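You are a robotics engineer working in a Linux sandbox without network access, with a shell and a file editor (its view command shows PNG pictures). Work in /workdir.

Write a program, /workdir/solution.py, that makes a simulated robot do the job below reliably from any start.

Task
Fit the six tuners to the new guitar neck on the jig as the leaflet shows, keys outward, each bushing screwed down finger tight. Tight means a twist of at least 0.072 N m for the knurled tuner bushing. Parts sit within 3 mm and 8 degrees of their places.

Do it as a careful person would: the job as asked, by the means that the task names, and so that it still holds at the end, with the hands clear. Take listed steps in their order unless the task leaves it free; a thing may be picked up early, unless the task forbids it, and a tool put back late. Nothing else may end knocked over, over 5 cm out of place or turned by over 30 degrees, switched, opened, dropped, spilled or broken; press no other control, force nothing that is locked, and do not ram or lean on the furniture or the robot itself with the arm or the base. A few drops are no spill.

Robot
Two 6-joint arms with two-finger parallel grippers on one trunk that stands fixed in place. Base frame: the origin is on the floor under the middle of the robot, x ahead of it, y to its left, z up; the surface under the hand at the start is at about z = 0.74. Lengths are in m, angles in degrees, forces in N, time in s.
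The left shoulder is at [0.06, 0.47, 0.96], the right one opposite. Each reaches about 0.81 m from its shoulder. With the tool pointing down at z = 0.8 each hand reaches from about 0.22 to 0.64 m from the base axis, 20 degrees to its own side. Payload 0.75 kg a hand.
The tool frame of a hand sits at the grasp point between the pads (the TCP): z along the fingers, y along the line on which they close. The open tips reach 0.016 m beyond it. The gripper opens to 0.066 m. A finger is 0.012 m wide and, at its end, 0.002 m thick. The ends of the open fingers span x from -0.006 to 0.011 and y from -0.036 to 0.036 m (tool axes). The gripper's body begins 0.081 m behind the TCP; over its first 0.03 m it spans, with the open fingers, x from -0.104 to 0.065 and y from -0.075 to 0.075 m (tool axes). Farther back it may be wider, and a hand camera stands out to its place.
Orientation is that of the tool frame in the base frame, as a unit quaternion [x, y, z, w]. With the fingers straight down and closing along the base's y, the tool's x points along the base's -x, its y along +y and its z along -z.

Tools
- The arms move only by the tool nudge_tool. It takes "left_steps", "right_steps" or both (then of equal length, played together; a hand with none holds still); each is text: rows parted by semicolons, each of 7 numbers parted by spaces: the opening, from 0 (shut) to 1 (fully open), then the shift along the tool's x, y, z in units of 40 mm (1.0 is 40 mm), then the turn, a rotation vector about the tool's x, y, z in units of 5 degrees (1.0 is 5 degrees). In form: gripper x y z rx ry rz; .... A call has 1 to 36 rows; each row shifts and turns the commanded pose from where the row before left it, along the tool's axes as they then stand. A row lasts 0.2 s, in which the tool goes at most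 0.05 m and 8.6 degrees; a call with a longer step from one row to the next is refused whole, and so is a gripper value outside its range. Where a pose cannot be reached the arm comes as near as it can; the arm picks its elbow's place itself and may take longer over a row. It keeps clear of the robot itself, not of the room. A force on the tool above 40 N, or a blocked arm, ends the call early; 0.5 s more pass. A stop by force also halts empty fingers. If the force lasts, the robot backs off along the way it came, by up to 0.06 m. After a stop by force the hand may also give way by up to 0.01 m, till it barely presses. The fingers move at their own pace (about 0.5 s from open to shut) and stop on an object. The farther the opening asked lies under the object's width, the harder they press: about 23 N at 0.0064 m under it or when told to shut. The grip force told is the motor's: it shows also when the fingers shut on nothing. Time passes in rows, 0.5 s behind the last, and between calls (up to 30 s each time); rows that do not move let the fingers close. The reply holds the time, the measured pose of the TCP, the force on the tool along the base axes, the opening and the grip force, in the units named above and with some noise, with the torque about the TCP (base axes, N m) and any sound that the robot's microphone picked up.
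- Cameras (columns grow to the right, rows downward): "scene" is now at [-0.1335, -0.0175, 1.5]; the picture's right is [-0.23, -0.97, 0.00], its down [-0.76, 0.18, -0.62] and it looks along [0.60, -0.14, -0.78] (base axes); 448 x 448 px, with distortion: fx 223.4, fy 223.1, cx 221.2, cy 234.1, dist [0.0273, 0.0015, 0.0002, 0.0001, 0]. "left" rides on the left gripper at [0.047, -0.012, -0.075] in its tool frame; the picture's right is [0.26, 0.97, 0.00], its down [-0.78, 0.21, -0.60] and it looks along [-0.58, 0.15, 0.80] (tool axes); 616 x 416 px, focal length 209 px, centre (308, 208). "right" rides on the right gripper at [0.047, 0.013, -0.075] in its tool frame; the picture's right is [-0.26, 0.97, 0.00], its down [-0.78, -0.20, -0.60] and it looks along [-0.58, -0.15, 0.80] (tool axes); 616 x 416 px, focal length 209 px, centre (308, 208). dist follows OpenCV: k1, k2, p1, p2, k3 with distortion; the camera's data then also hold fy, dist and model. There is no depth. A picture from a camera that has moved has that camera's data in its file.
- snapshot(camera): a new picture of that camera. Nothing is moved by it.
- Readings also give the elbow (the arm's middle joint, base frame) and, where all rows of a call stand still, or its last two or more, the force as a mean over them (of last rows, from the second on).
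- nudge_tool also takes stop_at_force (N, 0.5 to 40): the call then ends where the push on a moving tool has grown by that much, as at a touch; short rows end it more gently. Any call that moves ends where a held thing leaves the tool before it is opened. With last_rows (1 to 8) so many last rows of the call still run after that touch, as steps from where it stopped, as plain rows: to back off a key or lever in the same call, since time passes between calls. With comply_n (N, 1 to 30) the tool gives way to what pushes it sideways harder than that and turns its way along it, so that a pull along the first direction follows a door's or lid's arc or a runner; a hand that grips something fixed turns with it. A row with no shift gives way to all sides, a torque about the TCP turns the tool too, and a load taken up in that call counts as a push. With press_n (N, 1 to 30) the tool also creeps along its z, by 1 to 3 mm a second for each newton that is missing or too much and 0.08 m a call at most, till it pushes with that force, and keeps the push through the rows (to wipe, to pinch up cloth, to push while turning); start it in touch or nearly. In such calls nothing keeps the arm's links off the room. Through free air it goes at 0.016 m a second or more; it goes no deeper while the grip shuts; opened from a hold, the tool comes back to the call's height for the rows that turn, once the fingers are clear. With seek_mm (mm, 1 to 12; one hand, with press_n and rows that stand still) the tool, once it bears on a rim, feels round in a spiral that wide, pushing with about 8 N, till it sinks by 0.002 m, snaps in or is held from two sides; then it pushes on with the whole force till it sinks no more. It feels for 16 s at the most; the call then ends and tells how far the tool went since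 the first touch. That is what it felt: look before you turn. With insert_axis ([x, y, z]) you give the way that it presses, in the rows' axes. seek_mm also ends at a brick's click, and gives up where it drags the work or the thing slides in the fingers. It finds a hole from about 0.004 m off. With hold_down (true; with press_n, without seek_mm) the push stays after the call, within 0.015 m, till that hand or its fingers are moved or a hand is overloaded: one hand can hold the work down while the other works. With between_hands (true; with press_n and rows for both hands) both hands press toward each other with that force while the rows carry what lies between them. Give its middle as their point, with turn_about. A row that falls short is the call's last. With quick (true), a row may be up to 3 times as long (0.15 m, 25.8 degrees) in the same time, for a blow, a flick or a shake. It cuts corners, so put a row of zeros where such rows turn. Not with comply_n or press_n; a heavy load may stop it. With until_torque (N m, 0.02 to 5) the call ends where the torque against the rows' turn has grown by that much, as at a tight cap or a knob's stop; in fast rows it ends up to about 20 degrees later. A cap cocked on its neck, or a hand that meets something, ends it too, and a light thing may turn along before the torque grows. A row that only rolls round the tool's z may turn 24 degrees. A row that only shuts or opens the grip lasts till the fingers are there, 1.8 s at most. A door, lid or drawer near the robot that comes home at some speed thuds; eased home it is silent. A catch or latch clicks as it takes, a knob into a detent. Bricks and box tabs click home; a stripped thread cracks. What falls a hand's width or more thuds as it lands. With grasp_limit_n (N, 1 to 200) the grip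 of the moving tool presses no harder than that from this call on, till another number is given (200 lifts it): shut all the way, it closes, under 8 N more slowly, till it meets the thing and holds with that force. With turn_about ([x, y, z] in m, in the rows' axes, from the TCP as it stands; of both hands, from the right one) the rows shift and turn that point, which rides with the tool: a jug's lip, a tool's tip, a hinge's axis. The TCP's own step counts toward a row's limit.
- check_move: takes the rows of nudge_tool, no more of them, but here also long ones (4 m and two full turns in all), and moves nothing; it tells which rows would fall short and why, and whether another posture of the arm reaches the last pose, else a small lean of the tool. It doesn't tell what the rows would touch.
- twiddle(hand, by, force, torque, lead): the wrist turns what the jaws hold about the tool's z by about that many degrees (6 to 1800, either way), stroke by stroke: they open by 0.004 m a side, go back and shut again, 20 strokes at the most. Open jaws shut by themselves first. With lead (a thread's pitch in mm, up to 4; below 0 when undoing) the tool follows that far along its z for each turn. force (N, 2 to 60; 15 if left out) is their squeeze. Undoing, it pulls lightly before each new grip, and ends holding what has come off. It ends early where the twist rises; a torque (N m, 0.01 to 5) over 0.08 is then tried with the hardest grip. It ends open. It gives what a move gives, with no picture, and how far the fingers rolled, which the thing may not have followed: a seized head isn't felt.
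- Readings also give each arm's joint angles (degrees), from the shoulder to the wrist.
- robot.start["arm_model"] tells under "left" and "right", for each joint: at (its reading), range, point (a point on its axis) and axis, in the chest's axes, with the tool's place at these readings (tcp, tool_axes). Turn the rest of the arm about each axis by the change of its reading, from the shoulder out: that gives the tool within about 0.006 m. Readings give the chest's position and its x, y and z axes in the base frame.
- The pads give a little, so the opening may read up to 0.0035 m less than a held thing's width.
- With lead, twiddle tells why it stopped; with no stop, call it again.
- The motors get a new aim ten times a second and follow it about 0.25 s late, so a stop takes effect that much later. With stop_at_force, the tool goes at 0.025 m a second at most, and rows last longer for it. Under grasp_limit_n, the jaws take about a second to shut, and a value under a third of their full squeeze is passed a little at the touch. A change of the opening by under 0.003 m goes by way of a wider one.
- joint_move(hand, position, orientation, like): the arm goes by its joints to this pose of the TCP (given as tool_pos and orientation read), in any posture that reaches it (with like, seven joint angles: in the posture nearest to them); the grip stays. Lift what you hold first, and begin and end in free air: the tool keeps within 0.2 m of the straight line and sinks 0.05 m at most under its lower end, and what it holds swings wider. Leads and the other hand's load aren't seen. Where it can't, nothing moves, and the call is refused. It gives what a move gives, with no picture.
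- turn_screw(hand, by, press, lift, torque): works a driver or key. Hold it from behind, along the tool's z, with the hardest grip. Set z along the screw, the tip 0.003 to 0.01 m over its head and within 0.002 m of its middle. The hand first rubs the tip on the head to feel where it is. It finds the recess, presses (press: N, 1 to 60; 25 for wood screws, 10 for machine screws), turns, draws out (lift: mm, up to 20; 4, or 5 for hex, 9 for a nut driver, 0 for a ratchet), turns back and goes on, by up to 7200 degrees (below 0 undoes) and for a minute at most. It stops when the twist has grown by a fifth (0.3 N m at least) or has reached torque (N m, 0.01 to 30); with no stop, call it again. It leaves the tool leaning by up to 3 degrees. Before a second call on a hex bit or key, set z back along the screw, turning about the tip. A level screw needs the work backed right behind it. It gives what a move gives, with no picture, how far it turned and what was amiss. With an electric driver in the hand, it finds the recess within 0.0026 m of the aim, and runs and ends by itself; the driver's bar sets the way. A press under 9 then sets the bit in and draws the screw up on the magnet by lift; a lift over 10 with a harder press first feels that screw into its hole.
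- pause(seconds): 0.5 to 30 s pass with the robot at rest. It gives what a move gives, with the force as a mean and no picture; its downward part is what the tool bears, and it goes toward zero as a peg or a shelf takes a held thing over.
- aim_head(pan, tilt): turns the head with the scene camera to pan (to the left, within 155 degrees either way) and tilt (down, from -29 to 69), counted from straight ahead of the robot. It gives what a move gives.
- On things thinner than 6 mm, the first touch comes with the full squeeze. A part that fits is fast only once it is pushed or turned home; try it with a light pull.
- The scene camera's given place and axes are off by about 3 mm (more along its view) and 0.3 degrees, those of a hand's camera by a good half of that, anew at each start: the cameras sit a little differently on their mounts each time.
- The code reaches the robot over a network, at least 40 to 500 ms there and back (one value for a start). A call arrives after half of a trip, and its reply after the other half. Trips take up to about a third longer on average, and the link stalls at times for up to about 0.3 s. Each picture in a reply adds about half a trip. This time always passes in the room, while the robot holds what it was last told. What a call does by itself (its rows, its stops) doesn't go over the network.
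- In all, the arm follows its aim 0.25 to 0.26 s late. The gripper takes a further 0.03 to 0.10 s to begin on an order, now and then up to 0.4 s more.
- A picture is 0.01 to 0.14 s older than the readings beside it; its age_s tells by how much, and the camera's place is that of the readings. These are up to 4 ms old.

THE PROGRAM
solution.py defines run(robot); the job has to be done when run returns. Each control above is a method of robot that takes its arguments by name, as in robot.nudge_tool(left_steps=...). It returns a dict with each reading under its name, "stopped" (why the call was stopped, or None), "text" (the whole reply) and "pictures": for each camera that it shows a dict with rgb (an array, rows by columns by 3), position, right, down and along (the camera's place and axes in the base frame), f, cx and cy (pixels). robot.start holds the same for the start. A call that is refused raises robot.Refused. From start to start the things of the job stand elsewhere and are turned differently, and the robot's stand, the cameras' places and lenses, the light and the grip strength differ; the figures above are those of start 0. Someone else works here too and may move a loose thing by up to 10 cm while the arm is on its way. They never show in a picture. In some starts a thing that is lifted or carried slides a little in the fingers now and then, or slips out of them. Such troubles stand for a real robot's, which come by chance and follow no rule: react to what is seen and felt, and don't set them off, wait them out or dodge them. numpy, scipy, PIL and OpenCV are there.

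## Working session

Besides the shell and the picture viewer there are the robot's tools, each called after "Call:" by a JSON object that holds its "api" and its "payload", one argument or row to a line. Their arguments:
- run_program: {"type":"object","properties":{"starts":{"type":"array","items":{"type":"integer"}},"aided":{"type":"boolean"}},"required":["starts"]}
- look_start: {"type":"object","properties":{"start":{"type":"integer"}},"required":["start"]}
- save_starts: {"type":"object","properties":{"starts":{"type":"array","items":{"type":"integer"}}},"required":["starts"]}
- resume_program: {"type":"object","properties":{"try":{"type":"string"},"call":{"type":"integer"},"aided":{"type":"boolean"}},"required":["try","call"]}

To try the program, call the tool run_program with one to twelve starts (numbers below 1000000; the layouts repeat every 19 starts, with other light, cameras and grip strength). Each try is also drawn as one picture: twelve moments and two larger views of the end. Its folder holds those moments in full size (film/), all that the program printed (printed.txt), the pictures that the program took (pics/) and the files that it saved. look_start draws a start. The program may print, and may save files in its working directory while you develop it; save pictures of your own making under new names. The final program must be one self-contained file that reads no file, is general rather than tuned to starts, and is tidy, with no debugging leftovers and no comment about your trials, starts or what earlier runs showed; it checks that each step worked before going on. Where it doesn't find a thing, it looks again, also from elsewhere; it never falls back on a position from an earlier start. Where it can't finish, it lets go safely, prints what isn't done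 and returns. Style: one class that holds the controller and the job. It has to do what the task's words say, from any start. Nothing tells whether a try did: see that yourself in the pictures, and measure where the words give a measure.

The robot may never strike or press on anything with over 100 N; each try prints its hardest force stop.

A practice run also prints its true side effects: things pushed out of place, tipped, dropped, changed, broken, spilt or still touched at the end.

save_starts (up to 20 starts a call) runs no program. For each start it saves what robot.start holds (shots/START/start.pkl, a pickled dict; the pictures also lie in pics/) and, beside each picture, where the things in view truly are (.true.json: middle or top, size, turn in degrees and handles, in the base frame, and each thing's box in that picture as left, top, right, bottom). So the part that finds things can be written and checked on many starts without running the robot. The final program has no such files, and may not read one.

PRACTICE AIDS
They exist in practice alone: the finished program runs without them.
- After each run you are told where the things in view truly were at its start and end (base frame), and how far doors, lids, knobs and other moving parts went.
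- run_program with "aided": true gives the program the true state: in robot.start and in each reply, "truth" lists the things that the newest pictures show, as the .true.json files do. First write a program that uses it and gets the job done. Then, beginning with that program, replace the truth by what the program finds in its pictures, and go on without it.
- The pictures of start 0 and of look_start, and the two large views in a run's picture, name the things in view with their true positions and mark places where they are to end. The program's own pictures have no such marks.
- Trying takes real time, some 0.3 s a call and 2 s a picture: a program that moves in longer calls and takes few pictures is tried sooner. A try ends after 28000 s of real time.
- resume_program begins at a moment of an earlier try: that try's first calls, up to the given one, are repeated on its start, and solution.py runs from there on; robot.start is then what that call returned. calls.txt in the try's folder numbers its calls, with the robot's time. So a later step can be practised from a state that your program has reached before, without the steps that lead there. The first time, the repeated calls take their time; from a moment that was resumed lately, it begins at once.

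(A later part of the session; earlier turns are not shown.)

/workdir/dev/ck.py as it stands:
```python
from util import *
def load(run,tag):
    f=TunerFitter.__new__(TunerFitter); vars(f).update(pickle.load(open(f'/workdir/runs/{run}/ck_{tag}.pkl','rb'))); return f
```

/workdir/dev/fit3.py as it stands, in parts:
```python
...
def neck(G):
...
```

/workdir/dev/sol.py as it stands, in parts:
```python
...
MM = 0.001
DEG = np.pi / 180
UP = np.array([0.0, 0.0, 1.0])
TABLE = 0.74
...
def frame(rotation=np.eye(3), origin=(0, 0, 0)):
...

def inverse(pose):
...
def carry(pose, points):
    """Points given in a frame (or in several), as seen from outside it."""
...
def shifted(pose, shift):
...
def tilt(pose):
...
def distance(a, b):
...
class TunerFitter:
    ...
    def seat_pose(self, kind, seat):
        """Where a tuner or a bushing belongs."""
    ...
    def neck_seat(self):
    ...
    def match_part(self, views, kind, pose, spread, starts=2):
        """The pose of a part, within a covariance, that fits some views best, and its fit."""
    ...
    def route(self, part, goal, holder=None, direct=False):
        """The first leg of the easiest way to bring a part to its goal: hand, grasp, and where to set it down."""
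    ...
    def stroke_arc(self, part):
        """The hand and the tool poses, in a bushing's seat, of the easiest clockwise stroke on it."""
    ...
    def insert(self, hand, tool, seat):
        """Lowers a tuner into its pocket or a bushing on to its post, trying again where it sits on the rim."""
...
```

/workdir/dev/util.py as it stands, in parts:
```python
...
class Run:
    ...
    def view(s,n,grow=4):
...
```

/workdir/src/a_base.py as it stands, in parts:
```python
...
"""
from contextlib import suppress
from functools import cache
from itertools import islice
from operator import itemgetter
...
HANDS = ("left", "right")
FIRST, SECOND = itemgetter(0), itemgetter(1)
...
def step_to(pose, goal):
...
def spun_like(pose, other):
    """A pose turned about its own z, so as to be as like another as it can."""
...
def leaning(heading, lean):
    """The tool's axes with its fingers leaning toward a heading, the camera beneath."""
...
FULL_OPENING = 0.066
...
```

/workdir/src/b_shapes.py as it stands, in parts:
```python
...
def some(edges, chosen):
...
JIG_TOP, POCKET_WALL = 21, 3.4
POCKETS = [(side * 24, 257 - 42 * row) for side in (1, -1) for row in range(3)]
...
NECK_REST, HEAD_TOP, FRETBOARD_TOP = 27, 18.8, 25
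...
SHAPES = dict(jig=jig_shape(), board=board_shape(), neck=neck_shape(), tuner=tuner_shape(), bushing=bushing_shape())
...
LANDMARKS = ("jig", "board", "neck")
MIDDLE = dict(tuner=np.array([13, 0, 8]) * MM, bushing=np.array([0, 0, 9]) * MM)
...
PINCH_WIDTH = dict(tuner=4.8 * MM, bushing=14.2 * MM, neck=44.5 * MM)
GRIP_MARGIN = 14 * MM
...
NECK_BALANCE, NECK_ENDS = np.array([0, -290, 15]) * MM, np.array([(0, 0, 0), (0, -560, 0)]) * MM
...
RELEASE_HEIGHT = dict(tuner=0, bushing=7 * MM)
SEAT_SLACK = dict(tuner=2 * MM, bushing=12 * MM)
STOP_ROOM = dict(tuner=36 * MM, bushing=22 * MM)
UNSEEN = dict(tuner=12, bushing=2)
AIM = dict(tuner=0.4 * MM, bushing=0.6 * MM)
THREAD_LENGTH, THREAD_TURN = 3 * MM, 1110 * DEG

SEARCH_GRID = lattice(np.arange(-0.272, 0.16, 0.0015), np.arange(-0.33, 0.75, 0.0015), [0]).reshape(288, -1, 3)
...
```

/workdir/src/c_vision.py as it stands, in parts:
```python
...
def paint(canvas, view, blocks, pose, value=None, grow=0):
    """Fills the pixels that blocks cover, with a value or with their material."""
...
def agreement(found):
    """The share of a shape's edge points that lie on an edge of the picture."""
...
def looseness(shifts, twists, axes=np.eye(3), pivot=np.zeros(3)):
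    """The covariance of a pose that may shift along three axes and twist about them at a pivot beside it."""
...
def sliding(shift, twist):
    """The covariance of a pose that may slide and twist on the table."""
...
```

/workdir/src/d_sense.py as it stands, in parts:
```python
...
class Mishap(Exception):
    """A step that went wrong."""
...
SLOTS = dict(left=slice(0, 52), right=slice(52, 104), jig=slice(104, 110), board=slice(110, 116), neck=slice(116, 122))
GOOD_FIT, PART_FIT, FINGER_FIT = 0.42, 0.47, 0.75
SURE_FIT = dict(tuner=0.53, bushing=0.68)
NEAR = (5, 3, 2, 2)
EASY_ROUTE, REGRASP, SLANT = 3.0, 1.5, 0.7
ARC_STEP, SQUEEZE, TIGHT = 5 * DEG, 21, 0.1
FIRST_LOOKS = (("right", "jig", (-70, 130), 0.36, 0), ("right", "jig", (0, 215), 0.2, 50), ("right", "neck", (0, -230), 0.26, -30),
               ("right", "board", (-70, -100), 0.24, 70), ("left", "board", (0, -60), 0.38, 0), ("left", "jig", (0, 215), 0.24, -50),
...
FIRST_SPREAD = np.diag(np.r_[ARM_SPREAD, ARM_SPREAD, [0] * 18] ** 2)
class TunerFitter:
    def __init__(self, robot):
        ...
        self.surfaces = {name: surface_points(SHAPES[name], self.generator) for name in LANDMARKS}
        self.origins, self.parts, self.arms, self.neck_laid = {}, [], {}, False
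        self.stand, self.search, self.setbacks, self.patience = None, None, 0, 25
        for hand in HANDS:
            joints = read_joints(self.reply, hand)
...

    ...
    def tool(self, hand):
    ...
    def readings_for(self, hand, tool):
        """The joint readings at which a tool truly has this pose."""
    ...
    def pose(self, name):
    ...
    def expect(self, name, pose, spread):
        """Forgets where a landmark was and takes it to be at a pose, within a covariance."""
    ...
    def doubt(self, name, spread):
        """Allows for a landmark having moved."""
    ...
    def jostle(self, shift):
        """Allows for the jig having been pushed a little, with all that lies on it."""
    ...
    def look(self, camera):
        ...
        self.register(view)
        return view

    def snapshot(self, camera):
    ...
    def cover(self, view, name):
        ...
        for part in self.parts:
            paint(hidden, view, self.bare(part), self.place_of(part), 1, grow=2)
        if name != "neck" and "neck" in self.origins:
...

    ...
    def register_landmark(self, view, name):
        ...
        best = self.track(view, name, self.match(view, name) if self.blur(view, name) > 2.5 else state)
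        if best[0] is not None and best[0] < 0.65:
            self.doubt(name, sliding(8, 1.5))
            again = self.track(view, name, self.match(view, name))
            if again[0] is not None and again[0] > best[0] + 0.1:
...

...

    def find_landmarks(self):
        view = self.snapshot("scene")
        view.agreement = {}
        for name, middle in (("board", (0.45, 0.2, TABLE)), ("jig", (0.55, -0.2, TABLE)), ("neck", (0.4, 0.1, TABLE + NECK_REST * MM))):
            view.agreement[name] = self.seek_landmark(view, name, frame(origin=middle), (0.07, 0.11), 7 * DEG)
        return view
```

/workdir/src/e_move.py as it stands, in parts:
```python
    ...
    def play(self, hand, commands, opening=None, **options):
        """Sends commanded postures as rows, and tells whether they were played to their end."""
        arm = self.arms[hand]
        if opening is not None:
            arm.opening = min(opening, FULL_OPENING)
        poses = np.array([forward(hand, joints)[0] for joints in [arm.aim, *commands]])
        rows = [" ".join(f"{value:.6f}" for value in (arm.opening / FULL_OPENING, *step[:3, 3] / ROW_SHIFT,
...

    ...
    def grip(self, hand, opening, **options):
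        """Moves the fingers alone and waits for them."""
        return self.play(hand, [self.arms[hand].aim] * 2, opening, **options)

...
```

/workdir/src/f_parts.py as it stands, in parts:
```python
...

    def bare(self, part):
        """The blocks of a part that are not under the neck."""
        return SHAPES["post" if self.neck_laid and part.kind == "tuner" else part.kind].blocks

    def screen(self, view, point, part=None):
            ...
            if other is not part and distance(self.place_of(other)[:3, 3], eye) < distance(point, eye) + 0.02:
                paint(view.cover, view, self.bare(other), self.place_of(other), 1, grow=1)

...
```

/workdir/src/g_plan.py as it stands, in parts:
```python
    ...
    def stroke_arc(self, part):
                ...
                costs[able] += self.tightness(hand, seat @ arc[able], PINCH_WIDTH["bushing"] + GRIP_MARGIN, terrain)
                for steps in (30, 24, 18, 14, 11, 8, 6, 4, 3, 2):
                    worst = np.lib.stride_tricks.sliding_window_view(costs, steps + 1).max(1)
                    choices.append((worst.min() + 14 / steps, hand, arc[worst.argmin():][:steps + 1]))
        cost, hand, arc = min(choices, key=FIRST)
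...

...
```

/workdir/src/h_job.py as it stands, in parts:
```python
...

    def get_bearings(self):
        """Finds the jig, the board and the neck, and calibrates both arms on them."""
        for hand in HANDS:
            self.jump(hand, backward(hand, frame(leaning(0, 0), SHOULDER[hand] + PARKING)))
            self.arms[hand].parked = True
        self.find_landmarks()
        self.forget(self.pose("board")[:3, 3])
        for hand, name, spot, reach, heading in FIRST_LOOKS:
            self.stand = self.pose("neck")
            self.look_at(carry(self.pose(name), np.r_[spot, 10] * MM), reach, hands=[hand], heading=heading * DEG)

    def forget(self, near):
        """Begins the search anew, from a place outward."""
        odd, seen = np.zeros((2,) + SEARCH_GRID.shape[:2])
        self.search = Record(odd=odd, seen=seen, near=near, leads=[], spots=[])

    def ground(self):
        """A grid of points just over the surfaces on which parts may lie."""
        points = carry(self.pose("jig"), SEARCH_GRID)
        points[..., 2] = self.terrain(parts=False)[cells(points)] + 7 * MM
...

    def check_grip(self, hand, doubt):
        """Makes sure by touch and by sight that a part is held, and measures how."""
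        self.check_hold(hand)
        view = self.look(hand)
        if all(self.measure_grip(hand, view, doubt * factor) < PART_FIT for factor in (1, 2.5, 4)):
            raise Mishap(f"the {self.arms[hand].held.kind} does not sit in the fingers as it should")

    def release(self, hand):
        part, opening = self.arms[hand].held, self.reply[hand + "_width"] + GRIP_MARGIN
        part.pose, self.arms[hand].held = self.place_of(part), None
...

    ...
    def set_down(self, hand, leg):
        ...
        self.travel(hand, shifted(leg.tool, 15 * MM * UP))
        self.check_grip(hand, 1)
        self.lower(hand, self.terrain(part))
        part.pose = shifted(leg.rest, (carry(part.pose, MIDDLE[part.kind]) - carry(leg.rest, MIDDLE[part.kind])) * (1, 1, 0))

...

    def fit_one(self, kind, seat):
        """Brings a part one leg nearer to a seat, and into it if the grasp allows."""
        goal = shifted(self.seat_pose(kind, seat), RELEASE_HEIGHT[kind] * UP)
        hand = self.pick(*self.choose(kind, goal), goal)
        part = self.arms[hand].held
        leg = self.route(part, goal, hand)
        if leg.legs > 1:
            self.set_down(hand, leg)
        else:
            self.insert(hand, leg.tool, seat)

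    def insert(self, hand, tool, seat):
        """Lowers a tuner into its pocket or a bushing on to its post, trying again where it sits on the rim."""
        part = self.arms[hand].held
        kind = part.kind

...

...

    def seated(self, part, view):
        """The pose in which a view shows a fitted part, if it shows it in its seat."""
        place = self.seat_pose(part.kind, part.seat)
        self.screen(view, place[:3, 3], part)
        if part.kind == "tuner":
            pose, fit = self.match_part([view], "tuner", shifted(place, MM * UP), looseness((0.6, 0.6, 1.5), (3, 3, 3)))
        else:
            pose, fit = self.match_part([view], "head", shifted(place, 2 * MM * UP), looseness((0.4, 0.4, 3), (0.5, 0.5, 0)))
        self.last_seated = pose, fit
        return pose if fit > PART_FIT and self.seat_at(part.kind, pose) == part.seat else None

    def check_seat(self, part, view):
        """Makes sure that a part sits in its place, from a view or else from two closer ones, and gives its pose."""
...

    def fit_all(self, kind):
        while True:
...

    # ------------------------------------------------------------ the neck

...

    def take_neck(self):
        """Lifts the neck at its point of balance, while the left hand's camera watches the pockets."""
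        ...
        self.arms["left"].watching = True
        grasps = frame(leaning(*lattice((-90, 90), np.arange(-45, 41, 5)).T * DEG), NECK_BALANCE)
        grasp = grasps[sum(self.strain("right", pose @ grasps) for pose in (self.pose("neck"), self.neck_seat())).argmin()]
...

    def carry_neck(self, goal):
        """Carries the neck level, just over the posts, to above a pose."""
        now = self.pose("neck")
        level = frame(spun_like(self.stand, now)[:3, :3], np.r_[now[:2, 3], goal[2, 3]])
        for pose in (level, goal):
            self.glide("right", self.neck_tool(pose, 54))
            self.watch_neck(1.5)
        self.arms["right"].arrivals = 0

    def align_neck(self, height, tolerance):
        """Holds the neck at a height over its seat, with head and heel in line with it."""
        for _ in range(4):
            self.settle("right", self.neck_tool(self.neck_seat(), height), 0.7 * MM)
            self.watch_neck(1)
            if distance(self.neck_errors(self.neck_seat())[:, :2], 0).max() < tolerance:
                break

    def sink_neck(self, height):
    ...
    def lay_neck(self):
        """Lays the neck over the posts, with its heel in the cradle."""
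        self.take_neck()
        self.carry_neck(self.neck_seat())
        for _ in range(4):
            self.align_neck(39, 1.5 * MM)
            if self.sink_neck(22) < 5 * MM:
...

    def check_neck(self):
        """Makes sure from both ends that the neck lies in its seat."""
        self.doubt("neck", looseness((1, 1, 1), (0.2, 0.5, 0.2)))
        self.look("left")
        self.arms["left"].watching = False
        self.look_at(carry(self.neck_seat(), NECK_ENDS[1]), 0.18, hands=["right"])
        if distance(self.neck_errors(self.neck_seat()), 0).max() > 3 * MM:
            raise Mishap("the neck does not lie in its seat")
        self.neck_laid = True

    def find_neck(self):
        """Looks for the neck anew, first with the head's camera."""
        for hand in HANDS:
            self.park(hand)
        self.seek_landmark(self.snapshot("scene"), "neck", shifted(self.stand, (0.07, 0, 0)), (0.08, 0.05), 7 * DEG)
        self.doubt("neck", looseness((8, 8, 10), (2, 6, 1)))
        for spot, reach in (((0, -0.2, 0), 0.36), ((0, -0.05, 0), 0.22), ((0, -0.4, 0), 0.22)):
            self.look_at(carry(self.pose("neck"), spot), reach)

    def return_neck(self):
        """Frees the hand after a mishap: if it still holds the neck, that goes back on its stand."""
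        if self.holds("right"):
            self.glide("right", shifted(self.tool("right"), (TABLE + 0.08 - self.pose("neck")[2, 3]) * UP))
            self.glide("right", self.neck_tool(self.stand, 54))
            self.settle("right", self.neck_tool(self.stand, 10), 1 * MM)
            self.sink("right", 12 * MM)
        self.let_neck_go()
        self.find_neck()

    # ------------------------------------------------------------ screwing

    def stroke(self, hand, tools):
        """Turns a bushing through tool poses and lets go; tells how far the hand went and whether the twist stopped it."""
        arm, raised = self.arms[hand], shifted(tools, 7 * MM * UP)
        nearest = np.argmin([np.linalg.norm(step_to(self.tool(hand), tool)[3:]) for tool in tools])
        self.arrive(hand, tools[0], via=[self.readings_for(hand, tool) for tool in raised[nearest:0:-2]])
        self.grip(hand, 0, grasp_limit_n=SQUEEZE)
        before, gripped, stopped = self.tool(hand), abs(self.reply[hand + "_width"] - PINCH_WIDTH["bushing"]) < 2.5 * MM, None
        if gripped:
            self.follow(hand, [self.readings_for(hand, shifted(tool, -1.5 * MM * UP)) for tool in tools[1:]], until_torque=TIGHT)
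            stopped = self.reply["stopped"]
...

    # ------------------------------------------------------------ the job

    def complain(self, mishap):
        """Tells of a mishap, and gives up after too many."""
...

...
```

```bash
cd /workdir/dev; cat t3.py | head -50; ls /workdir/cache; cat t7all.sh; grep -h "^.*PART" /workdir/runs/018_*/log.txt | head -3
```

```text
from util import *
import sys
def world(k):
    S=pickle.load(open(f'/workdir/shots/{k}/start.pkl','rb')); f=TunerFitter(Fake(S)); T=truth0(k)
    for t in T:
        n=KIND.get(t['name'])
        if n in LANDMARKS: f.expect(n,tpose(t),0,0)
        elif n:
            P=tpose(t)
            if t['tilt']>60:
                R=about(2,np.random.rand()*6.28)@about(0 if n=='tuner' and t['tilt']<100 else 1,t['tilt']*DEG*(-1 if n=='tuner' else 1))
                P=shifted(grounded(n,frame(R)),np.r_[t['centre'][:2],t['foot_top_z'][0]])
            f.parts.append(Record(kind=n,pose=P,seat=None,tilt=t['tilt']))
    if 'jig' not in f.origins: f.expect('jig',frame(origin=np.r_[(f.pose('board')[:2,3]+(.07,-.44)-(.045,.025)+.02)//.05*.05+(.045,.025),TABLE]),0,0)
    if 'neck' not in f.origins: f.expect('neck',shifted(f.pose('jig'),(-.155,.27,.027)),0,0)
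    f.stand=f.pose('neck'); return f
if __name__=='__main__':
  for k in map(int,sys.argv[1:]):
    f=world(k); print('layout',k,f.pose('jig')[:2,3])
    for kind in ('tuner','bushing'):
        ps=[p for p in f.parts if p.kind==kind]; seats=sorted(range(6),key=lambda s:-min(distance(f.seat_pose(kind,s)[:2,3],SHOULDER[h][:2]) for h in HANDS))
        for p,s in zip(ps,seats):
            t=time.time(); l=f.route(p,shifted(f.seat_pose(kind,s),(kind=='bushing')*6*MM*UP)); t=time.time()-t; p.seat=s; arc=''
            if kind=='bushing': h,a=f.stroke_arc(p); arc='arc %s %d lean %.0f elbow %.0f'%(h[0],len(a)*5-5,180-tilt(a[0])/DEG,np.min(backward(h,f.seat_pose(kind,s)@a)[:,2])/DEG)
            print('  ',kind[0],p.tilt,s,l and '%s n%d c%.1f'%(l.hand[0],l.legs,l.cost),'%.1fs'%t,arc)
        f.expect('neck',f.neck_seat(),0,0)
cal7.pkl
cal8.pkl
cd /workdir/dev; export OMP_NUM_THREADS=1 OPENBLAS_NUM_THREADS=1
(OUT=1 python t7.py 19 22 24 25 28 29 > /tmp/a.txt) & OUT=2 python t7.py 30 32 34 35 36 27 > /tmp/b.txt; wait; cat /tmp/a.txt /tmp/b.txt
  26   49.9  PART tuner 0 12 [291.2 -61.9 746. ] [  5.9   2.3 160.2]
  28   55.6  PART tuner 0 13 [291.2 -61.9 746. ] [-30.5  94.6 124.3]
  30   58.3  PART tuner 0 14 [315.1  68.8 746. ] [-14.2  17.9 156.5]
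```

```bash
cd /workdir/dev; python - <<'E'
from ck import *
for k in (38,39,40,41,42,43,44,46,47,49,52,54):
    f=load('019_start%d'%k,'tuners'); j=f.pose('jig'); f.neck_laid=True; f.expect('neck',f.neck_seat(),sliding(1,.1))
    print(k,k%19,'jig',np.round(j[:2,3]/MM))
    for p in f.parts:
        if p.kind=='bushing':
            t=time.time()
            try: l=f.route(p,shifted(f.seat_pose('bushing',2),7*MM*UP)); s='%s legs %d cost %.1f'%(l.hand,l.legs,l.cost)
            except Mishap as e: s='NO WAY'
            if tilt(p.pose)>10*DEG or 'NO' in s or l.legs>2: print('    tilt %.0f'%(tilt(p.pose)/DEG),np.round(carry(inverse(f.pose('board'))@p.pose,MIDDLE['bushing'])/MM),'axis',np.round((inverse(f.pose('board'))@p.pose)[:3,2],2),s,'%.1fs'%(time.time()-t))
    print('    arcs',[(h[0],5*len(a)-5,round(180-tilt(a[0])/DEG)) for h,a in (f.stroke_arc(Record(seat=s)) for s in range(6))])
E
```

```text
38 0 jig [ 544. -275.]
    tilt 93 [-134.   99.    8.] axis [-0.11  0.99 -0.05] left legs 2 cost 4.2 11.4s
    arcs [('r', 55, 43), ('r', 70, 37), ('r', 90, 37), ('r', 70, 37), ('r', 90, 30), ('r', 90, 22)]
39 1 jig [ 541. -271.]
    arcs [('r', 55, 37), ('r', 70, 37), ('r', 90, 37), ('r', 70, 37), ('r', 90, 30), ('r', 120, 22)]
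40 2 jig [ 545. -271.]
    arcs [('r', 55, 37), ('r', 70, 37), ('r', 90, 30), ('r', 70, 37), ('r', 90, 30), ('r', 120, 22)]
41 3 jig [ 542. -276.]
    arcs [('r', 55, 37), ('r', 70, 37), ('r', 90, 30), ('r', 70, 37), ('r', 90, 30), ('r', 120, 22)]
42 4 jig [ 590. -225.]
    tilt 88 [ -16. -101.    8.] axis [-0.02 -1.    0.04] left legs 2 cost 4.9 11.2s
    arcs [('l', 55, 48), ('r', 40, 48), ('r', 55, 48), ('l', 70, 43), ('r', 55, 43), ('r', 70, 37)]
43 5 jig [ 547. -276.]
    arcs [('r', 55, 43), ('r', 70, 37), ('r', 90, 37), ('r', 70, 37), ('r', 90, 30), ('r', 90, 22)]
44 6 jig [ 591. -228.]
    tilt 180 [-166.   57.    7.] axis [ 0. -0. -1.] left legs 2 cost 7.2 7.7s
    arcs [('l', 40, 48), ('r', 40, 48), ('r', 55, 48), ('l', 70, 43), ('r', 55, 43), ('r', 70, 37)]
46 8 jig [ 537. -273.]
    tilt 180 [-116. -121.    6.] axis [ 0.01 -0.   -1.  ] right legs 2 cost 7.4 11.4s
    arcs [('r', 55, 43), ('r', 70, 37), ('r', 90, 37), ('r', 70, 37), ('r', 90, 30), ('r', 90, 22)]
47 9 jig [ 597. -124.]
    tilt 93 [-140.   96.    8.] axis [-0.69  0.72 -0.05] left legs 2 cost 4.3 15.4s
    tilt 69 [131. 106.   7.] axis [-0.1   0.93  0.35] left legs 1 cost 2.4 0.1s
    arcs [('l', 70, 37), ('l', 70, 43), ('l', 40, 43), ('l', 90, 30), ('l', 90, 37), ('l', 70, 37)]
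49 11 jig [ 546. -173.]
    arcs [('l', 70, 37), ('l', 70, 43), ('r', 55, 43), ('l', 90, 22), ('l', 90, 37), ('r', 70, 37)]
52 14 jig [ 600. -170.]
    arcs [('l', 55, 43), ('l', 55, 48), ('r', 30, 53), ('l', 70, 37), ('l', 70, 43), ('r', 55, 48)]
54 16 jig [ 590. -228.]
    tilt 180 [-104.  121.    7.] axis [ 0.01 -0.   -1.  ] left legs 2 cost 7.1 7.0s
    arcs [('l', 40, 48), ('r', 40, 48), ('r', 55, 43), ('l', 70, 43), ('r', 55, 43), ('r', 70, 37)]
```

```bash
cd /workdir
cd dev; python - <<'E'
import re,glob
import numpy as np
# agreements of the jig while inserting tuners, and first looks
vals=[];first={}
for f in sorted(glob.glob('/workdir/runs/019_*/log.txt')):
    ins=False; L=open(f).read().split('\n'); v=[]
    for l in L:
        if ' insert ' in l: ins=True
        if ' release ' in l: ins=False
        m=re.search(r'look (\d+) .*?j(\d\.\d+)',l)
        if ins and ' look ' in l: v.append(float(m.group(2)) if m else -1)
    print(f.split('/')[-2],min(v),np.median(v),[re.sub(r'.*look \d+ ','',l)[:-5].replace('left ','L').replace('right ','R').replace(' ','').replace('0.','') for l in L if ' look ' in l][:10])
E
cat t1.py
```

```text
019_start38 0.73 0.78 ['Rf97j84n80b99', 'Rf94j77b93', 'Rf95j73n88', 'Rf95j74b98n82', 'Lf97b95j85n80', 'Lf97j81n71b96', 'Lf97b99j81', 'Lf97b99', 'Lf97b96n91', 'Lf95j78b96n93']
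019_start39 0.61 0.665 ['Rf97j84n72b91', 'Rf93j75b93', 'Rf96n83j74', 'Rf95j70b85n83', 'Lf97b90j76n89', 'Lf97j81n90b93', 'Lf97j86b93', 'Lf97b87', 'Lf97b91n91', 'Lf88j78b96n95']
019_start40 0.47 0.6 ['Rf97j84n89b99', 'Rf97j75b81', 'Rf95j75n86', 'Rf96j78b95n83', 'Lf96b98j74n70', 'Lf96j68n54b92', 'Lf97j66b95', 'Lf96b97', 'Lf93b95n85', 'Lf81j76b93n87']
019_start41 0.68 0.725 ['Rf97j85n76b99', 'Rf95j75b1.00', 'Rf95j73n86', 'Rf96j77b99n61', 'Lf98b99j81n71', 'Lf97j69b98n67', 'Lf97b99j66', 'Lf97b1.00', 'Lf98b99n82', 'Lf93j77b99n92']
019_start42 0.64 0.73 ['Rf97j82n91b73', 'Rf96j72b84', 'Rf96j78n89', 'Rf95j85b92n77', 'Lf95b98j81n80', 'Lf96j69n66b98', 'Lf97b97j64', 'Lf97b99', 'Lf97b95n85', 'Lf89j78b98n90']
019_start43 0.69 0.765 ['Rf96j85n86b98', 'Rf97j75b97', 'Rf96j75n89', 'Rf96j81b97n83', 'Lf97b93n78j82', 'Lf97j70b95n86', 'Lf97b97j71', 'Lf97b96', 'Lf96b92n88', 'Lf96j77b94n92']
019_start44 0.64 0.735 ['Rf97j81b99n84', 'Rf95j70b1.00', 'Rf95j74n89', 'Rf95j84b98', 'Lf96b90j80n65', 'Lf97j70b68n66', 'Lf97b85j66', 'Lf97b96', 'Lf98b94n48', 'Lf96j78b92n93']
019_start46 0.6 0.68 ['Rf97j86n83b88', 'Rf94j76b1.00', 'Rf96j76n90', 'Rf96j83b92n83', 'Lf97b93j80n74', 'Lf97j70n60b99', 'Lf97b87j64', 'Lf97b90', 'Lf97b93n89', 'Lf92j77b90n89']
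019_start47 0.64 0.79 ['Rf96j81b98n93', 'Rf97j69b93n89', 'Rf95j77n88', 'Rf97b98j77n90', 'Lf97j79b99n81', 'Lf97j77n76b97', 'Lf97b99j78', 'Lf96b99', 'Lf97b98n85', 'Lf77j80n72b93']
019_start49 0.66 0.78 ['Rf97j82b98n84', 'Rf95j65b99', 'Rf95j70n86', 'Rf96j77b99n98', 'Lf98j80b98', 'Lf97j78b98n78', 'Lf95b99j77', 'Lf97b99', 'Lf98b99n70', 'Lf81j79b1.00n62']
019_start52 0.64 0.73 ['Rf97j77n80b84', 'Rf89j56b83', 'Rf93n72j76', 'Rf96b91j71n68', 'Lf97j82b90n92', 'Lf96j70n84b63', 'Lf97b90j64', 'Lf97b97', 'Lf97b92n92', 'Lf85j78b95n96']
019_start54 0.68 0.735 ['Rf97j83b85n85', 'Rf96j69b97', 'Rf96j74n89', 'Rf97j82b95n78', 'Lf97j79b96n87', 'Lf96j69b90n61', 'Lf97j70b93', 'Lf97b96', 'Lf97b96j67n68', 'Lf97j75b96n88']
from util import *
ims=[]
def err(f,T): return ' '.join('%s(%.0f %.0f %.1f)'%(n[0],*(step_to(T[n],f.pose(n))[[0,1,5]]/[MM,MM,DEG])) for n in LANDMARKS if n in T)
for k in range(19):
    st=pickle.load(open(f'/workdir/shots/{k}/start.pkl','rb')); f=TunerFitter(Fake(st)); t=time.time()
    v=f.find_landmarks(); T={KIND[x['name']]:tpose(x) for x in truth0(k) if x['name'] in KIND}
    o=[k,'%.1f'%(time.time()-t),err(f,T),*['%.2f'%a for a in v.agreement.values()]]
    for h in HANDS:
        t=time.time(); v=f.look(h); o+=['| %.1fs'%(time.time()-t),' '.join('%s%.2f'%(n[0],a) for n,a in v.agreement.items())]
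    print(*o,err(f,T))
```

```bash
cd /workdir/dev; python - <<'E'
from ck import *
for run in ('021_start39','020_start42'):
    R=Run(run); f=load(run,'neck')
    for n,d in R.views.items():
        if 'marks' not in d or d['camera']=='scene': continue
        nk,j=d['marks']['neck'],d['marks']['jig']
        if distance(nk[:3,3],carry(j,[0,.257,.027]))>.003 or d['held']: continue
        v=R.view(n); v.cover=v.hidden; out=[]
        for x,y in POCKETS:
            P=j@frame(origin=np.array([x,y,JIG_TOP])*MM)
            p,fit=f.match_part([v],'post',P,looseness((.8,.8,.3),(0,0,0)))
            out.append('%.2f(%.1f %.1f)'%(fit,*(p-P)[:2,3]/MM))
        print(run,n,d['camera'],'%.2f'%distance(v.pose[:3,3],nk[:3,3]),*out)
E
```

```text
021_start39 52 left 0.20 0.68(0.2 0.1) 0.75(0.2 0.3) 0.76(0.6 0.6) 0.30(-1.0 5.8) 0.74(0.2 0.2) 0.67(0.5 0.5)
021_start39 53 left 0.20 0.67(0.1 0.1) 0.80(0.4 0.4) 0.75(0.3 0.7) 0.31(-0.6 5.7) 0.73(0.4 0.2) 0.79(0.7 0.6)
021_start39 54 right 0.57 0.00(0.0 0.0) 0.00(0.0 0.0) 0.00(0.0 0.0) 0.00(0.0 0.0) 0.00(0.0 0.0) 0.00(0.0 0.0)
021_start39 55 right 0.29 0.00(0.0 0.0) 0.23(-0.3 0.7) 0.00(0.0 0.0) 0.00(0.0 0.0) 0.56(-0.3 0.1) 0.00(0.0 0.0)
021_start39 59 right 0.15 0.66(0.3 -0.7) 0.57(-0.1 -0.6) 0.54(-0.0 -0.4) 0.13(0.4 -0.3) 0.47(-0.1 -0.1) 0.00(0.0 0.0)
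021_start39 60 right 0.14 0.47(0.1 -0.8) 0.65(-0.7 -0.1) 0.58(0.1 -0.3) 0.10(-1.4 -1.0) 0.41(-0.1 -0.1) 0.00(0.0 0.0)
021_start39 61 right 0.12 0.53(-0.3 -0.2) 0.70(-0.2 -0.1) 0.70(-0.2 0.0) 0.00(0.0 0.0) 0.50(0.0 0.2) 0.43(-0.1 -0.3)
021_start39 62 right 0.12 0.53(-0.2 -0.2) 0.60(0.0 0.1) 0.69(-0.3 0.1) 0.00(0.0 0.0) 0.56(0.1 0.2) 0.46(0.0 -0.3)
021_start39 63 right 0.12 0.56(-0.4 -0.2) 0.73(-0.1 -0.2) 0.63(-0.7 -0.0) 0.23(1.7 2.2) 0.47(-0.1 -0.2) 0.41(0.5 -0.0)
021_start39 64 right 0.12 0.52(-0.2 -0.8) 0.71(-0.4 -0.6) 0.70(-0.5 0.1) 0.00(0.0 0.0) 0.54(-0.2 -0.4) 0.45(-0.4 -0.7)
021_start39 65 right 0.12 0.55(-0.2 -0.5) 0.70(-0.3 -0.6) 0.69(-0.4 0.1) 0.00(0.0 0.0) 0.56(-0.1 -0.3) 0.40(-0.4 -0.7)
020_start42 24 left 0.20 0.72(0.2 0.2) 0.70(0.2 0.5) 0.72(0.1 1.6) 0.59(0.7 -0.0) 0.71(0.3 0.2) 0.71(0.2 0.9)
020_start42 25 left 0.20 0.73(0.0 0.2) 0.75(0.1 0.6) 0.71(-0.1 1.4) 0.53(-0.1 0.2) 0.64(0.3 0.4) 0.72(0.4 0.8)
020_start42 26 right 0.57 0.00(0.0 0.0) 0.00(0.0 0.0) 0.00(0.0 0.0) 0.00(0.0 0.0) 0.00(0.0 0.0) 0.00(0.0 0.0)
020_start42 27 right 0.21 0.00(0.0 0.0) 0.00(0.0 0.0) 0.00(0.0 0.0) 0.00(0.0 0.0) 0.00(0.0 0.0) 0.00(0.0 0.0)
020_start42 31 right 0.13 0.57(-0.2 -0.2) 0.73(-0.5 0.1) 0.51(-0.3 -0.1) 0.50(0.6 -0.8) 0.47(-0.1 0.1) 0.99(-0.1 0.2)
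020_start42 32 right 0.13 0.47(-1.0 -1.2) 0.50(0.1 0.4) 0.54(-0.5 -0.2) 0.52(0.6 -0.8) 0.46(0.5 -0.7) 0.99(-0.1 -0.1)
020_start42 33 right 0.12 0.55(0.4 0.4) 0.74(-0.0 0.2) 0.58(-0.3 0.2) 0.53(1.2 -0.2) 0.47(-0.1 0.0) 0.48(-0.1 -0.3)
020_start42 34 right 0.12 0.56(-0.2 -0.2) 0.67(-0.6 0.0) 0.59(-0.5 0.2) 0.47(1.2 -0.2) 0.46(0.1 0.2) 0.43(0.0 -0.2)
020_start42 35 right 0.12 0.51(-0.3 -0.5) 0.63(0.6 0.6) 0.55(-0.6 0.3) 0.47(1.3 0.1) 0.42(-0.2 0.3) 0.40(-0.0 -0.0)
020_start42 36 right 0.12 0.42(-0.0 -0.1) 0.77(0.0 0.3) 0.63(-0.3 0.3) 0.47(0.3 -0.4) 0.47(0.1 -0.3) 0.51(0.0 -0.1)
020_start42 37 right 0.12 0.52(-0.1 0.2) 0.76(0.0 0.3) 0.59(-0.5 0.4) 0.47(1.0 0.0) 0.41(-0.3 0.3) 0.46(-0.3 -0.1)
020_start42 38 right 0.12 0.48(-0.8 -0.6) 0.71(0.3 0.1) 0.59(-0.2 0.8) 0.56(1.0 0.1) 0.41(-0.5 0.2) 0.45(-0.1 0.1)
```

```bash
cd /workdir; cat tools/sub.py; python - <<'E'
import sys; sys.path.insert(0,'/workdir/tools'); from sub import sub
sub('d_sense.py',
('''ARC_STEP, SQUEEZE, TIGHT = 5 * DEG, 21, 0.1
''','''ARC_STEP, SQUEEZE = 7 * DEG, 32
HEAD_TURNS = ((-13, 52), (-25, 55), (0, 56), (-15, 45))
'''),
('''GOOD_FIT, PART_FIT, FINGER_FIT = 0.42, 0.47, 0.75
''','''GOOD_FIT, PART_FIT, FINGER_FIT = 0.42, 0.47, 0.75
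SEAT_FIT = dict(tuner=0.47, post=0.38, head=0.47)
'''),
('''        self.origins, self.parts, self.arms, self.neck_laid = {}, [], {}, False
        self.stand, self.search, self.setbacks, self.patience = None, None, 0, 25
''','''        self.origins, self.parts, self.arms, self.stand, self.search = {}, [], {}, None, None
        self.oriented = self.neck_laid = self.inspected = False
        self.setbacks, self.patience = 0, 40
'''),
('''        if best[0] is not None and best[0] < 0.65:
            self.doubt(name, sliding(8, 1.5))
''','''        if best[0] is not None and best[0] < 0.65 and not (name == "jig" and self.pockets_covered()):
            if name == "neck" and self.neck_laid:
                self.jostle(8 * MM)
            else:
                self.doubt(name, sliding(8, 1.5))
'''),
(('''    def find_landmarks(self):''','''        return view
'''),'''    def find_landmarks(self):
        """Finds the board, the jig and the neck roughly, with the head's camera."""
        view, self.origins = self.snapshot("scene"), {}
        self.state, self.spread = np.zeros(len(FIRST_SPREAD)), FIRST_SPREAD.copy()
        for name, middle in USUAL_PLACES.items():
            self.seek_landmark(view, name, frame(origin=middle), (0.07, 0.11), 7 * DEG)
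'''),
('''FIRST_LOOKS = ''','''USUAL_PLACES = dict(board=(0.45, 0.2, TABLE), jig=(0.55, -0.2, TABLE), neck=(0.4, 0.1, TABLE + NECK_REST * MM))
FIRST_LOOKS = '''),
)
E
sed -n '/def seek_landmark/,$p' src/d_sense.py
```

```text
def sub(p,*pairs):
    s=open('/workdir/src/'+p).read()
    for a,b in pairs:
        if isinstance(a,tuple):
            i=s.index(a[0]); j=s.index(a[1],i) if a[1] else len(s); s=s[:i]+b+s[j:]
        else:
            assert a in s,(p,a); s=s.replace(a,b)
    open('/workdir/src/'+p,'w').write(s)
    def seek_landmark(self, view, name, guess, shift, twist):
        """Searches a scene view widely for a landmark that lies level."""
        surface, stuff = self.surfaces[name]
        points = carry(guess, surface)
        pivot, spread = points.mean(0), np.diag([*shift, 0, 0, 0, twist]) ** 2
        step = hunt([(view, self.maps(view), 8 + stuff, points)], pivot, spread, self.generator)
        self.expect(name, shifted(swung(guess, step[3:], pivot), step[:3]), sliding(12, 3))
        view.cover = view.hidden
        fit, self.state, _ = self.track(view, name, self.match(view, name))
        self.expect(name, self.pose(name), sliding(8, 0.8))
        return fit or 0

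    def find_landmarks(self):
        """Finds the board, the jig and the neck roughly, with the head's camera."""
        view, self.origins = self.snapshot("scene"), {}
        self.state, self.spread = np.zeros(len(FIRST_SPREAD)), FIRST_SPREAD.copy()
        for name, middle in USUAL_PLACES.items():
            self.seek_landmark(view, name, frame(origin=middle), (0.07, 0.11), 7 * DEG)
        return view
```

```bash
cd /workdir; python - <<'E'
import sys; sys.path.insert(0,'/workdir/tools'); from sub import sub
sub('d_sense.py',
('''HEAD_TURNS = ((-13, 52), (-25, 55), (0, 56), (-15, 45))
''',''),
(('''        fit, self.state, _ = self.track(view, name, self.match(view, name))''',None),'''        self.state = self.track(view, name, self.match(view, name))[1]
        self.expect(name, self.pose(name), sliding(8, 0.8))

    def overview(self):
        """A picture from the head's camera with the arms out of the way; after mishaps, from a new angle."""
        for hand in HANDS:
            self.park(hand)
        if self.setbacks > 1:
            self.order("aim_head", pan=self.generator.uniform(-25, 0), tilt=self.generator.uniform(48, 58))
        return self.snapshot("scene")
'''))
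sub('e_move.py',
('''        if opening is not None:
            arm.opening = min(opening, FULL_OPENING)
''','''        if opening is not None and opening != arm.opening:
            arm.opening, commands = opening, [arm.aim, *commands]
'''),
('''        """Sends commanded postures as rows, and tells whether they were played to their end."""''',
'''        """Moves the fingers, then the arm through commanded postures; tells whether it came to their end."""'''),
('''        return self.play(hand, [self.arms[hand].aim] * 2, opening, **options)''','''        return self.play(hand, [self.arms[hand].aim], min(opening, FULL_OPENING), **options)'''),
)
sub('f_parts.py',
('''    def bare(self, part):
        """The blocks of a part that are not under the neck."""
        return SHAPES["post" if self.neck_laid and part.kind == "tuner" else part.kind].blocks
''','''    def pockets_covered(self):
        return distance(self.pose("neck")[:2, 3], self.neck_seat()[:2, 3]) < 0.085

    def bare(self, part):
        """The name of the shape that shows of a part: once it is fitted, the neck hides some of it."""
        if part.seat is None or not self.pockets_covered():
            return part.kind
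        return "post" if part.kind == "tuner" else "head"
'''),
('paint(view.cover, view, self.bare(other), self.place_of(other), 1, grow=1)','paint(view.cover, view, SHAPES[self.bare(other)].blocks, self.place_of(other), 1, grow=1)'))
sub('d_sense.py',('paint(hidden, view, self.bare(part), self.place_of(part), 1, grow=2)','paint(hidden, view, SHAPES[self.bare(part)].blocks, self.place_of(part), 1, grow=2)'))
sub('h_job.py',
(('''    def get_bearings(self):''','''    def forget(self, near):'''),'''    def get_bearings(self):
        """Finds the jig, the board and the neck, and calibrates both arms on them."""
        if not self.parts:
            self.state, self.spread = np.zeros(len(FIRST_SPREAD)), FIRST_SPREAD.copy()
        view, sightings = self.overview(), Counter()
        for name, middle in USUAL_PLACES.items():
            self.seek_landmark(view, name, frame(origin=middle), (0.07, 0.11), 7 * DEG)
        self.forget(self.pose("board")[:3, 3])
        for hand, name, spot, reach, heading in FIRST_LOOKS:
            self.stand = self.pose("neck")
            view = self.look_at(carry(self.pose(name), np.r_[spot, 10] * MM), reach, hands=[hand], heading=heading * DEG)
            sightings.update(name for name, fit in view.agreement.items() if fit > 0.55)
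        for name in LANDMARKS:
            if sightings[name] < 3:
                raise Mishap(f"the {name} is not found")
        self.oriented = True
        self.find_parts("tuner", "bushing")

'''),
(('''    def check_grip(self, hand, doubt):''','''    def release(self, hand):'''),'''    def check_grip(self, hand, doubt):
        """Makes sure by touch and by sight that a part is held, measures how, and gives the view."""
        self.check_hold(hand)
        view = self.look(hand)
        if all(self.measure_grip(hand, view, doubt * factor) < PART_FIT for factor in (1, 2.5, 4)):
            raise Mishap(f"the {self.arms[hand].held.kind} does not sit in the fingers as it should")
        return view

'''),
(('''    def fit_one(self, kind, seat):''','''    def insert(self, hand, tool, seat):'''),'''    def fit_one(self, kind, seat):
        """Brings a part into a seat, setting it down on the way where the grasp or the hand has to change."""
        goal = shifted(self.seat_pose(kind, seat), RELEASE_HEIGHT[kind] * UP)
        part, leg = self.choose(kind, goal)
        for _ in range(6):
            hand = self.pick(part, leg, goal)
            leg = self.route(part, goal, hand)
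            if leg.legs == 1:
                return self.insert(hand, leg.tool, seat)
            self.set_down(hand, leg)
            leg = self.route(part, goal)
        raise Mishap(f"a {kind} gets no nearer to its place")

'''),
('''            self.check_grip(hand, 1)
            aside =''','''            if max(self.check_grip(hand, 1).agreement.get(name, 0) for name in ("jig", "neck")) < 0.35:
                self.oriented = self.neck_laid
                raise Mishap("the jig is not where it was")
            aside ='''),
(('''    def seated(self, part, view):''','''    def check_seat(self, part, view):'''),'''    def seated(self, part, view):
        """The pose in which a view shows a fitted part, if it shows it in its seat."""
        place, name = self.seat_pose(part.kind, part.seat), self.bare(part)
        self.screen(view, place[:3, 3], part)
        height, shifts, twists = SEAT_PLAY[name]
        pose, fit = self.match_part([view], name, shifted(place, height * MM * UP), looseness(shifts, twists))
        self.last_seated = pose, fit
        return pose if fit > SEAT_FIT[name] and self.seat_at(part.kind, pose) == part.seat else None

'''),
(('''    def fit_all(self, kind):''','''    # ------------------------------------------------------------ the neck'''),'''    def fitted(self, kind):
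        """The parts of a kind that sit in their seats, by seat."""
        return {part.seat: part for part in self.parts if part.kind == kind and part.seat is not None}

    def check_seats(self, kind, view):
        for part in self.fitted(kind).values():
            self.check_seat(part, view)

'''),
(('''    def take_neck(self):''','''        grasps = frame(leaning(*lattice'''),'''    def watch_pockets(self):
        """Posts the left hand's camera beyond the pockets, and gives its view."""
        view = self.look_at(carry(self.pose("jig"), np.array([0, 215, 45]) * MM), 0.22, np.array([0, -1, -1.2]), ["left"])
        self.arms["left"].watching = True
        return view

    def take_neck(self):
        """Lifts the neck at its point of balance, while the left hand's camera watches."""
        if not self.arms["left"].watching:
            self.watch_pockets()
'''),
(('''    def carry_neck(self, goal):''','''    def align_neck(self, height'''),'''    def carry_neck(self, goal):
        """Levels the neck just over the height of the posts, and carries it to above a pose."""
        def move(pose):
            self.glide("right", self.neck_tool(pose, 57))
            with suppress(Mishap):
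                self.watch_neck(1.5)
            self.check_hold("right")

        for _ in range(3):
            now = self.pose("neck")
            move(frame(spun_like(self.stand, now)[:3, :3], np.r_[now[:2, 3], goal[2, 3]]))
            if self.neck_errors(goal)[:, 2].min() > 49 * MM:
                break
        move(goal)
        self.arms["right"].arrivals = 0

'''),
('''        self.take_neck()
        self.carry_neck(self.neck_seat())
        for _ in range(4):
''','''        self.check_seats("tuner", self.watch_pockets())
        self.take_neck()
        self.carry_neck(self.neck_seat())
        for _ in range(3):
'''),
(('''    def check_neck(self):''','''    # ------------------------------------------------------------ the job'''),'''    def check_neck(self):
        """Makes sure from both ends that the neck lies in its seat, with a post in each hole."""
        self.doubt("neck", looseness((1, 1, 1), (0.2, 0.5, 0.2)))
        view = self.look("left")
        self.arms["left"].watching = False
        self.check_seats("tuner", view)
        self.look_at(carry(self.neck_seat(), NECK_ENDS[1]), 0.18, hands=["right"])
        if distance(self.neck_errors(self.neck_seat()), 0).max() > 3 * MM:
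            raise Mishap("the neck does not lie in its seat")
        self.neck_laid = True

    def find_neck(self):
        """Looks for the neck anew, first with the head's camera."""
        self.seek_landmark(self.overview(), "neck", shifted(self.stand, (0.07, 0, 0)), (0.08, 0.05), 7 * DEG)
        self.doubt("neck", looseness((8, 8, 10), (2, 6, 1)))
        for spot, reach in (((0, -0.2, 0), 0.36), ((0, -0.05, 0), 0.22), ((0, -0.4, 0), 0.22)):
            self.look_at(carry(self.pose("neck"), spot), reach)

    def return_neck(self):
        """Frees the hand: if it still holds the neck, that goes back on its stand."""
        if self.holds("right"):
            self.carry_neck(self.stand)
            self.settle("right", self.neck_tool(self.stand, 12), 1 * MM)
            self.sink("right", 14 * MM)
        self.let_neck_go()
        self.find_neck()

    def uncover_pockets(self):
        self.take_neck()
        self.return_neck()

    # ------------------------------------------------------------ screwing

    def stroke(self, hand, tools, squeeze=SQUEEZE):
        """Takes a new hold of a bushing and turns it through tool poses; tells how far, and against what twist."""
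        nearest = np.argmin([np.linalg.norm(step_to(self.tool(hand), tool)[3:]) for tool in tools])
        way_back = [self.readings_for(hand, tool) for tool in shifted(tools[nearest:0:-1], 7 * MM * UP)]
        self.arrive(hand, tools[0], way_back, opening=PINCH_WIDTH["bushing"] + GRIP_MARGIN)
        before = self.tool(hand)
        self.follow(hand, [self.readings_for(hand, tool) for tool in shifted(tools[1:], -1.5 * MM * UP)],
                    opening=0, grasp_limit_n=squeeze)
        self.last_stroke = dict(self.reply), before, self.tool(hand)
        gripped = abs(self.reply[hand + "_width"] - PINCH_WIDTH["bushing"]) < 2.5 * MM
        return -step_to(before, self.tool(hand))[5] * gripped, self.reply[hand + "_ft_torque"][2]

    def turn_bushing(self, hand, arc, pose, angle, height):
        """Turns a bushing by about an angle, following it down by a height at most; gives the strokes' angles and twists."""
        strokes = []
        for _ in range(int(angle / (ARC_STEP * (len(arc) - 1))) + 1):
            drop = min(THREAD_LENGTH * sum(map(FIRST, strokes)) / THREAD_TURN, max(height, 0))
            strokes.append(self.stroke(hand, shifted(pose, -drop * UP) @ arc))
        self.grip(hand, PINCH_WIDTH["bushing"] + GRIP_MARGIN)
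        self.rise(hand, 25 * MM)
        self.jostle(0.3 * MM)
        return strokes

    def screw_down(self, part):
        """Turns a bushing stroke by stroke, till it is down on the neck and the fingers slip on it."""
        hand, arc = self.stroke_arc(part)
        self.travel(hand, shifted(self.place_of(part) @ arc[len(arc) // 2], 25 * MM * UP), FULL_OPENING)
        left, twists = THREAD_TURN + SPARE_TURN, []
        for _ in range(8):
            pose = self.check_seat(part, self.look(hand))
            height = (pose - self.place_of(part))[2, 3]
            left = max(left, min(height - 0.8 * MM, THREAD_LENGTH) / THREAD_LENGTH * THREAD_TURN + SPARE_TURN * (height > 0.8 * MM))
            if left <= 0:
                part.tight = True
                return
            strokes = self.turn_bushing(hand, arc, frame(self.place_of(part)[:3, :3], pose[:3, 3]), min(left, 440 * DEG), height)
            left -= sum(map(FIRST, strokes))
        raise Mishap("a bushing does not go down")

'''),
(('''    def complain(self, mishap):''',None),'''    def inspect_work(self):
        """Takes a last look at the neck and the bushings."""
        self.check_seats("bushing", self.look_at(carry(self.pose("neck"), (0, -0.04, 0.02)), 0.15))
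        self.inspected = True

    def free_seat(self, kind):
        return min(set(range(len(POCKETS))) - set(self.fitted(kind)), default=None)

    def free_hand(self):
        """The step that frees a hand after a mishap, if one is needed."""
        for hand, arm in self.arms.items():
            if arm.held:
                return self.return_neck if arm.held.kind == "neck" else partial(self.put_aside, hand)
        return None

    def next_step(self):
        """The first thing that is still to do, in the order of the leaflet."""
        if not self.oriented:
            return self.get_bearings
        if not self.neck_laid:
            if self.pockets_covered():
                return self.uncover_pockets
            return self.lay_neck if self.free_seat("tuner") is None else partial(self.fit_one, "tuner", self.free_seat("tuner"))
        for part in self.fitted("bushing").values():
            if not part.tight:
                return partial(self.screw_down, part)
        if self.free_seat("bushing") is not None:
            return partial(self.fit_one, "bushing", self.free_seat("bushing"))
        return None if self.inspected else self.inspect_work

    def complain(self, mishap):
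        """Tells of a mishap, and gives up after too many."""
        print(f"Mishap: {mishap}.")
        self.setbacks += 1
        self.patience -= 1
        if self.patience < 0 or self.setbacks > 12:
            raise Defeat

    def attempt(self, step):
        """Tries a step, and tells whether it worked."""
        try:
            step()
        except (Mishap, ArithmeticError, ValueError, cv2.error) as mishap:
            self.complain(mishap)
            return False
        return True

    def work(self):
        """Does the job, puts down what the hands still hold, withdraws them, and tells what is not done."""
        with suppress(Defeat):
            while step := self.free_hand() or self.next_step():
                progress = self.progress()
                self.attempt(step)
                self.setbacks *= self.progress() <= progress
        for step in (self.free_hand(), *(partial(self.park, hand) for hand in HANDS)):
            with suppress(Defeat):
                step and self.attempt(step)
        self.report()

    def progress(self):
        return sum(self.tally().values())

    def tally(self):
        return {"tuners fitted": len(self.fitted("tuner")), "necks laid": int(self.neck_laid),
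                "bushings put on": len(self.fitted("bushing")),
                "bushings tight": sum(part.tight for part in self.fitted("bushing").values())}

    def report(self):
        if self.inspected:
            print("Done: the six tuners are fitted and their bushings are tight.")
        else:
            print("Not finished:", ", ".join(f"{count} {what}" for what, count in self.tally().items()))


def run(robot):
    TunerFitter(robot).work()
'''))
sub('a_base.py',('from contextlib import suppress\nfrom functools import cache\n','from collections import Counter\nfrom contextlib import suppress\nfrom functools import cache, partial\n'))
sub('b_shapes.py',('THREAD_LENGTH, THREAD_TURN = 3 * MM, 1110 * DEG\n','THREAD_LENGTH, THREAD_TURN, SPARE_TURN = 3 * MM, 1110 * DEG, 190 * DEG\n'),
('STOP_ROOM =','SEAT_PLAY = dict(tuner=(1, (0.6, 0.6, 1.5), (3, 3, 3)), post=(0, (0.8, 0.8, 0.3), (0, 0, 0)), head=(2, (0.4, 0.4, 3), (0.5, 0.5, 0)))\nSTOP_ROOM ='))
sub('g_plan.py',('for steps in (30, 24, 18, 14, 11, 8, 6, 4, 3, 2):','for steps in (24, 20, 16, 13, 11, 9, 8, 7, 6, 5, 4, 3, 2):'),('worst.min() + 14 / steps','worst.min() + 10 / steps'))
E
python tools/build.py; cd dev; python -c "import sol"
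```

```text
2115 lines
```

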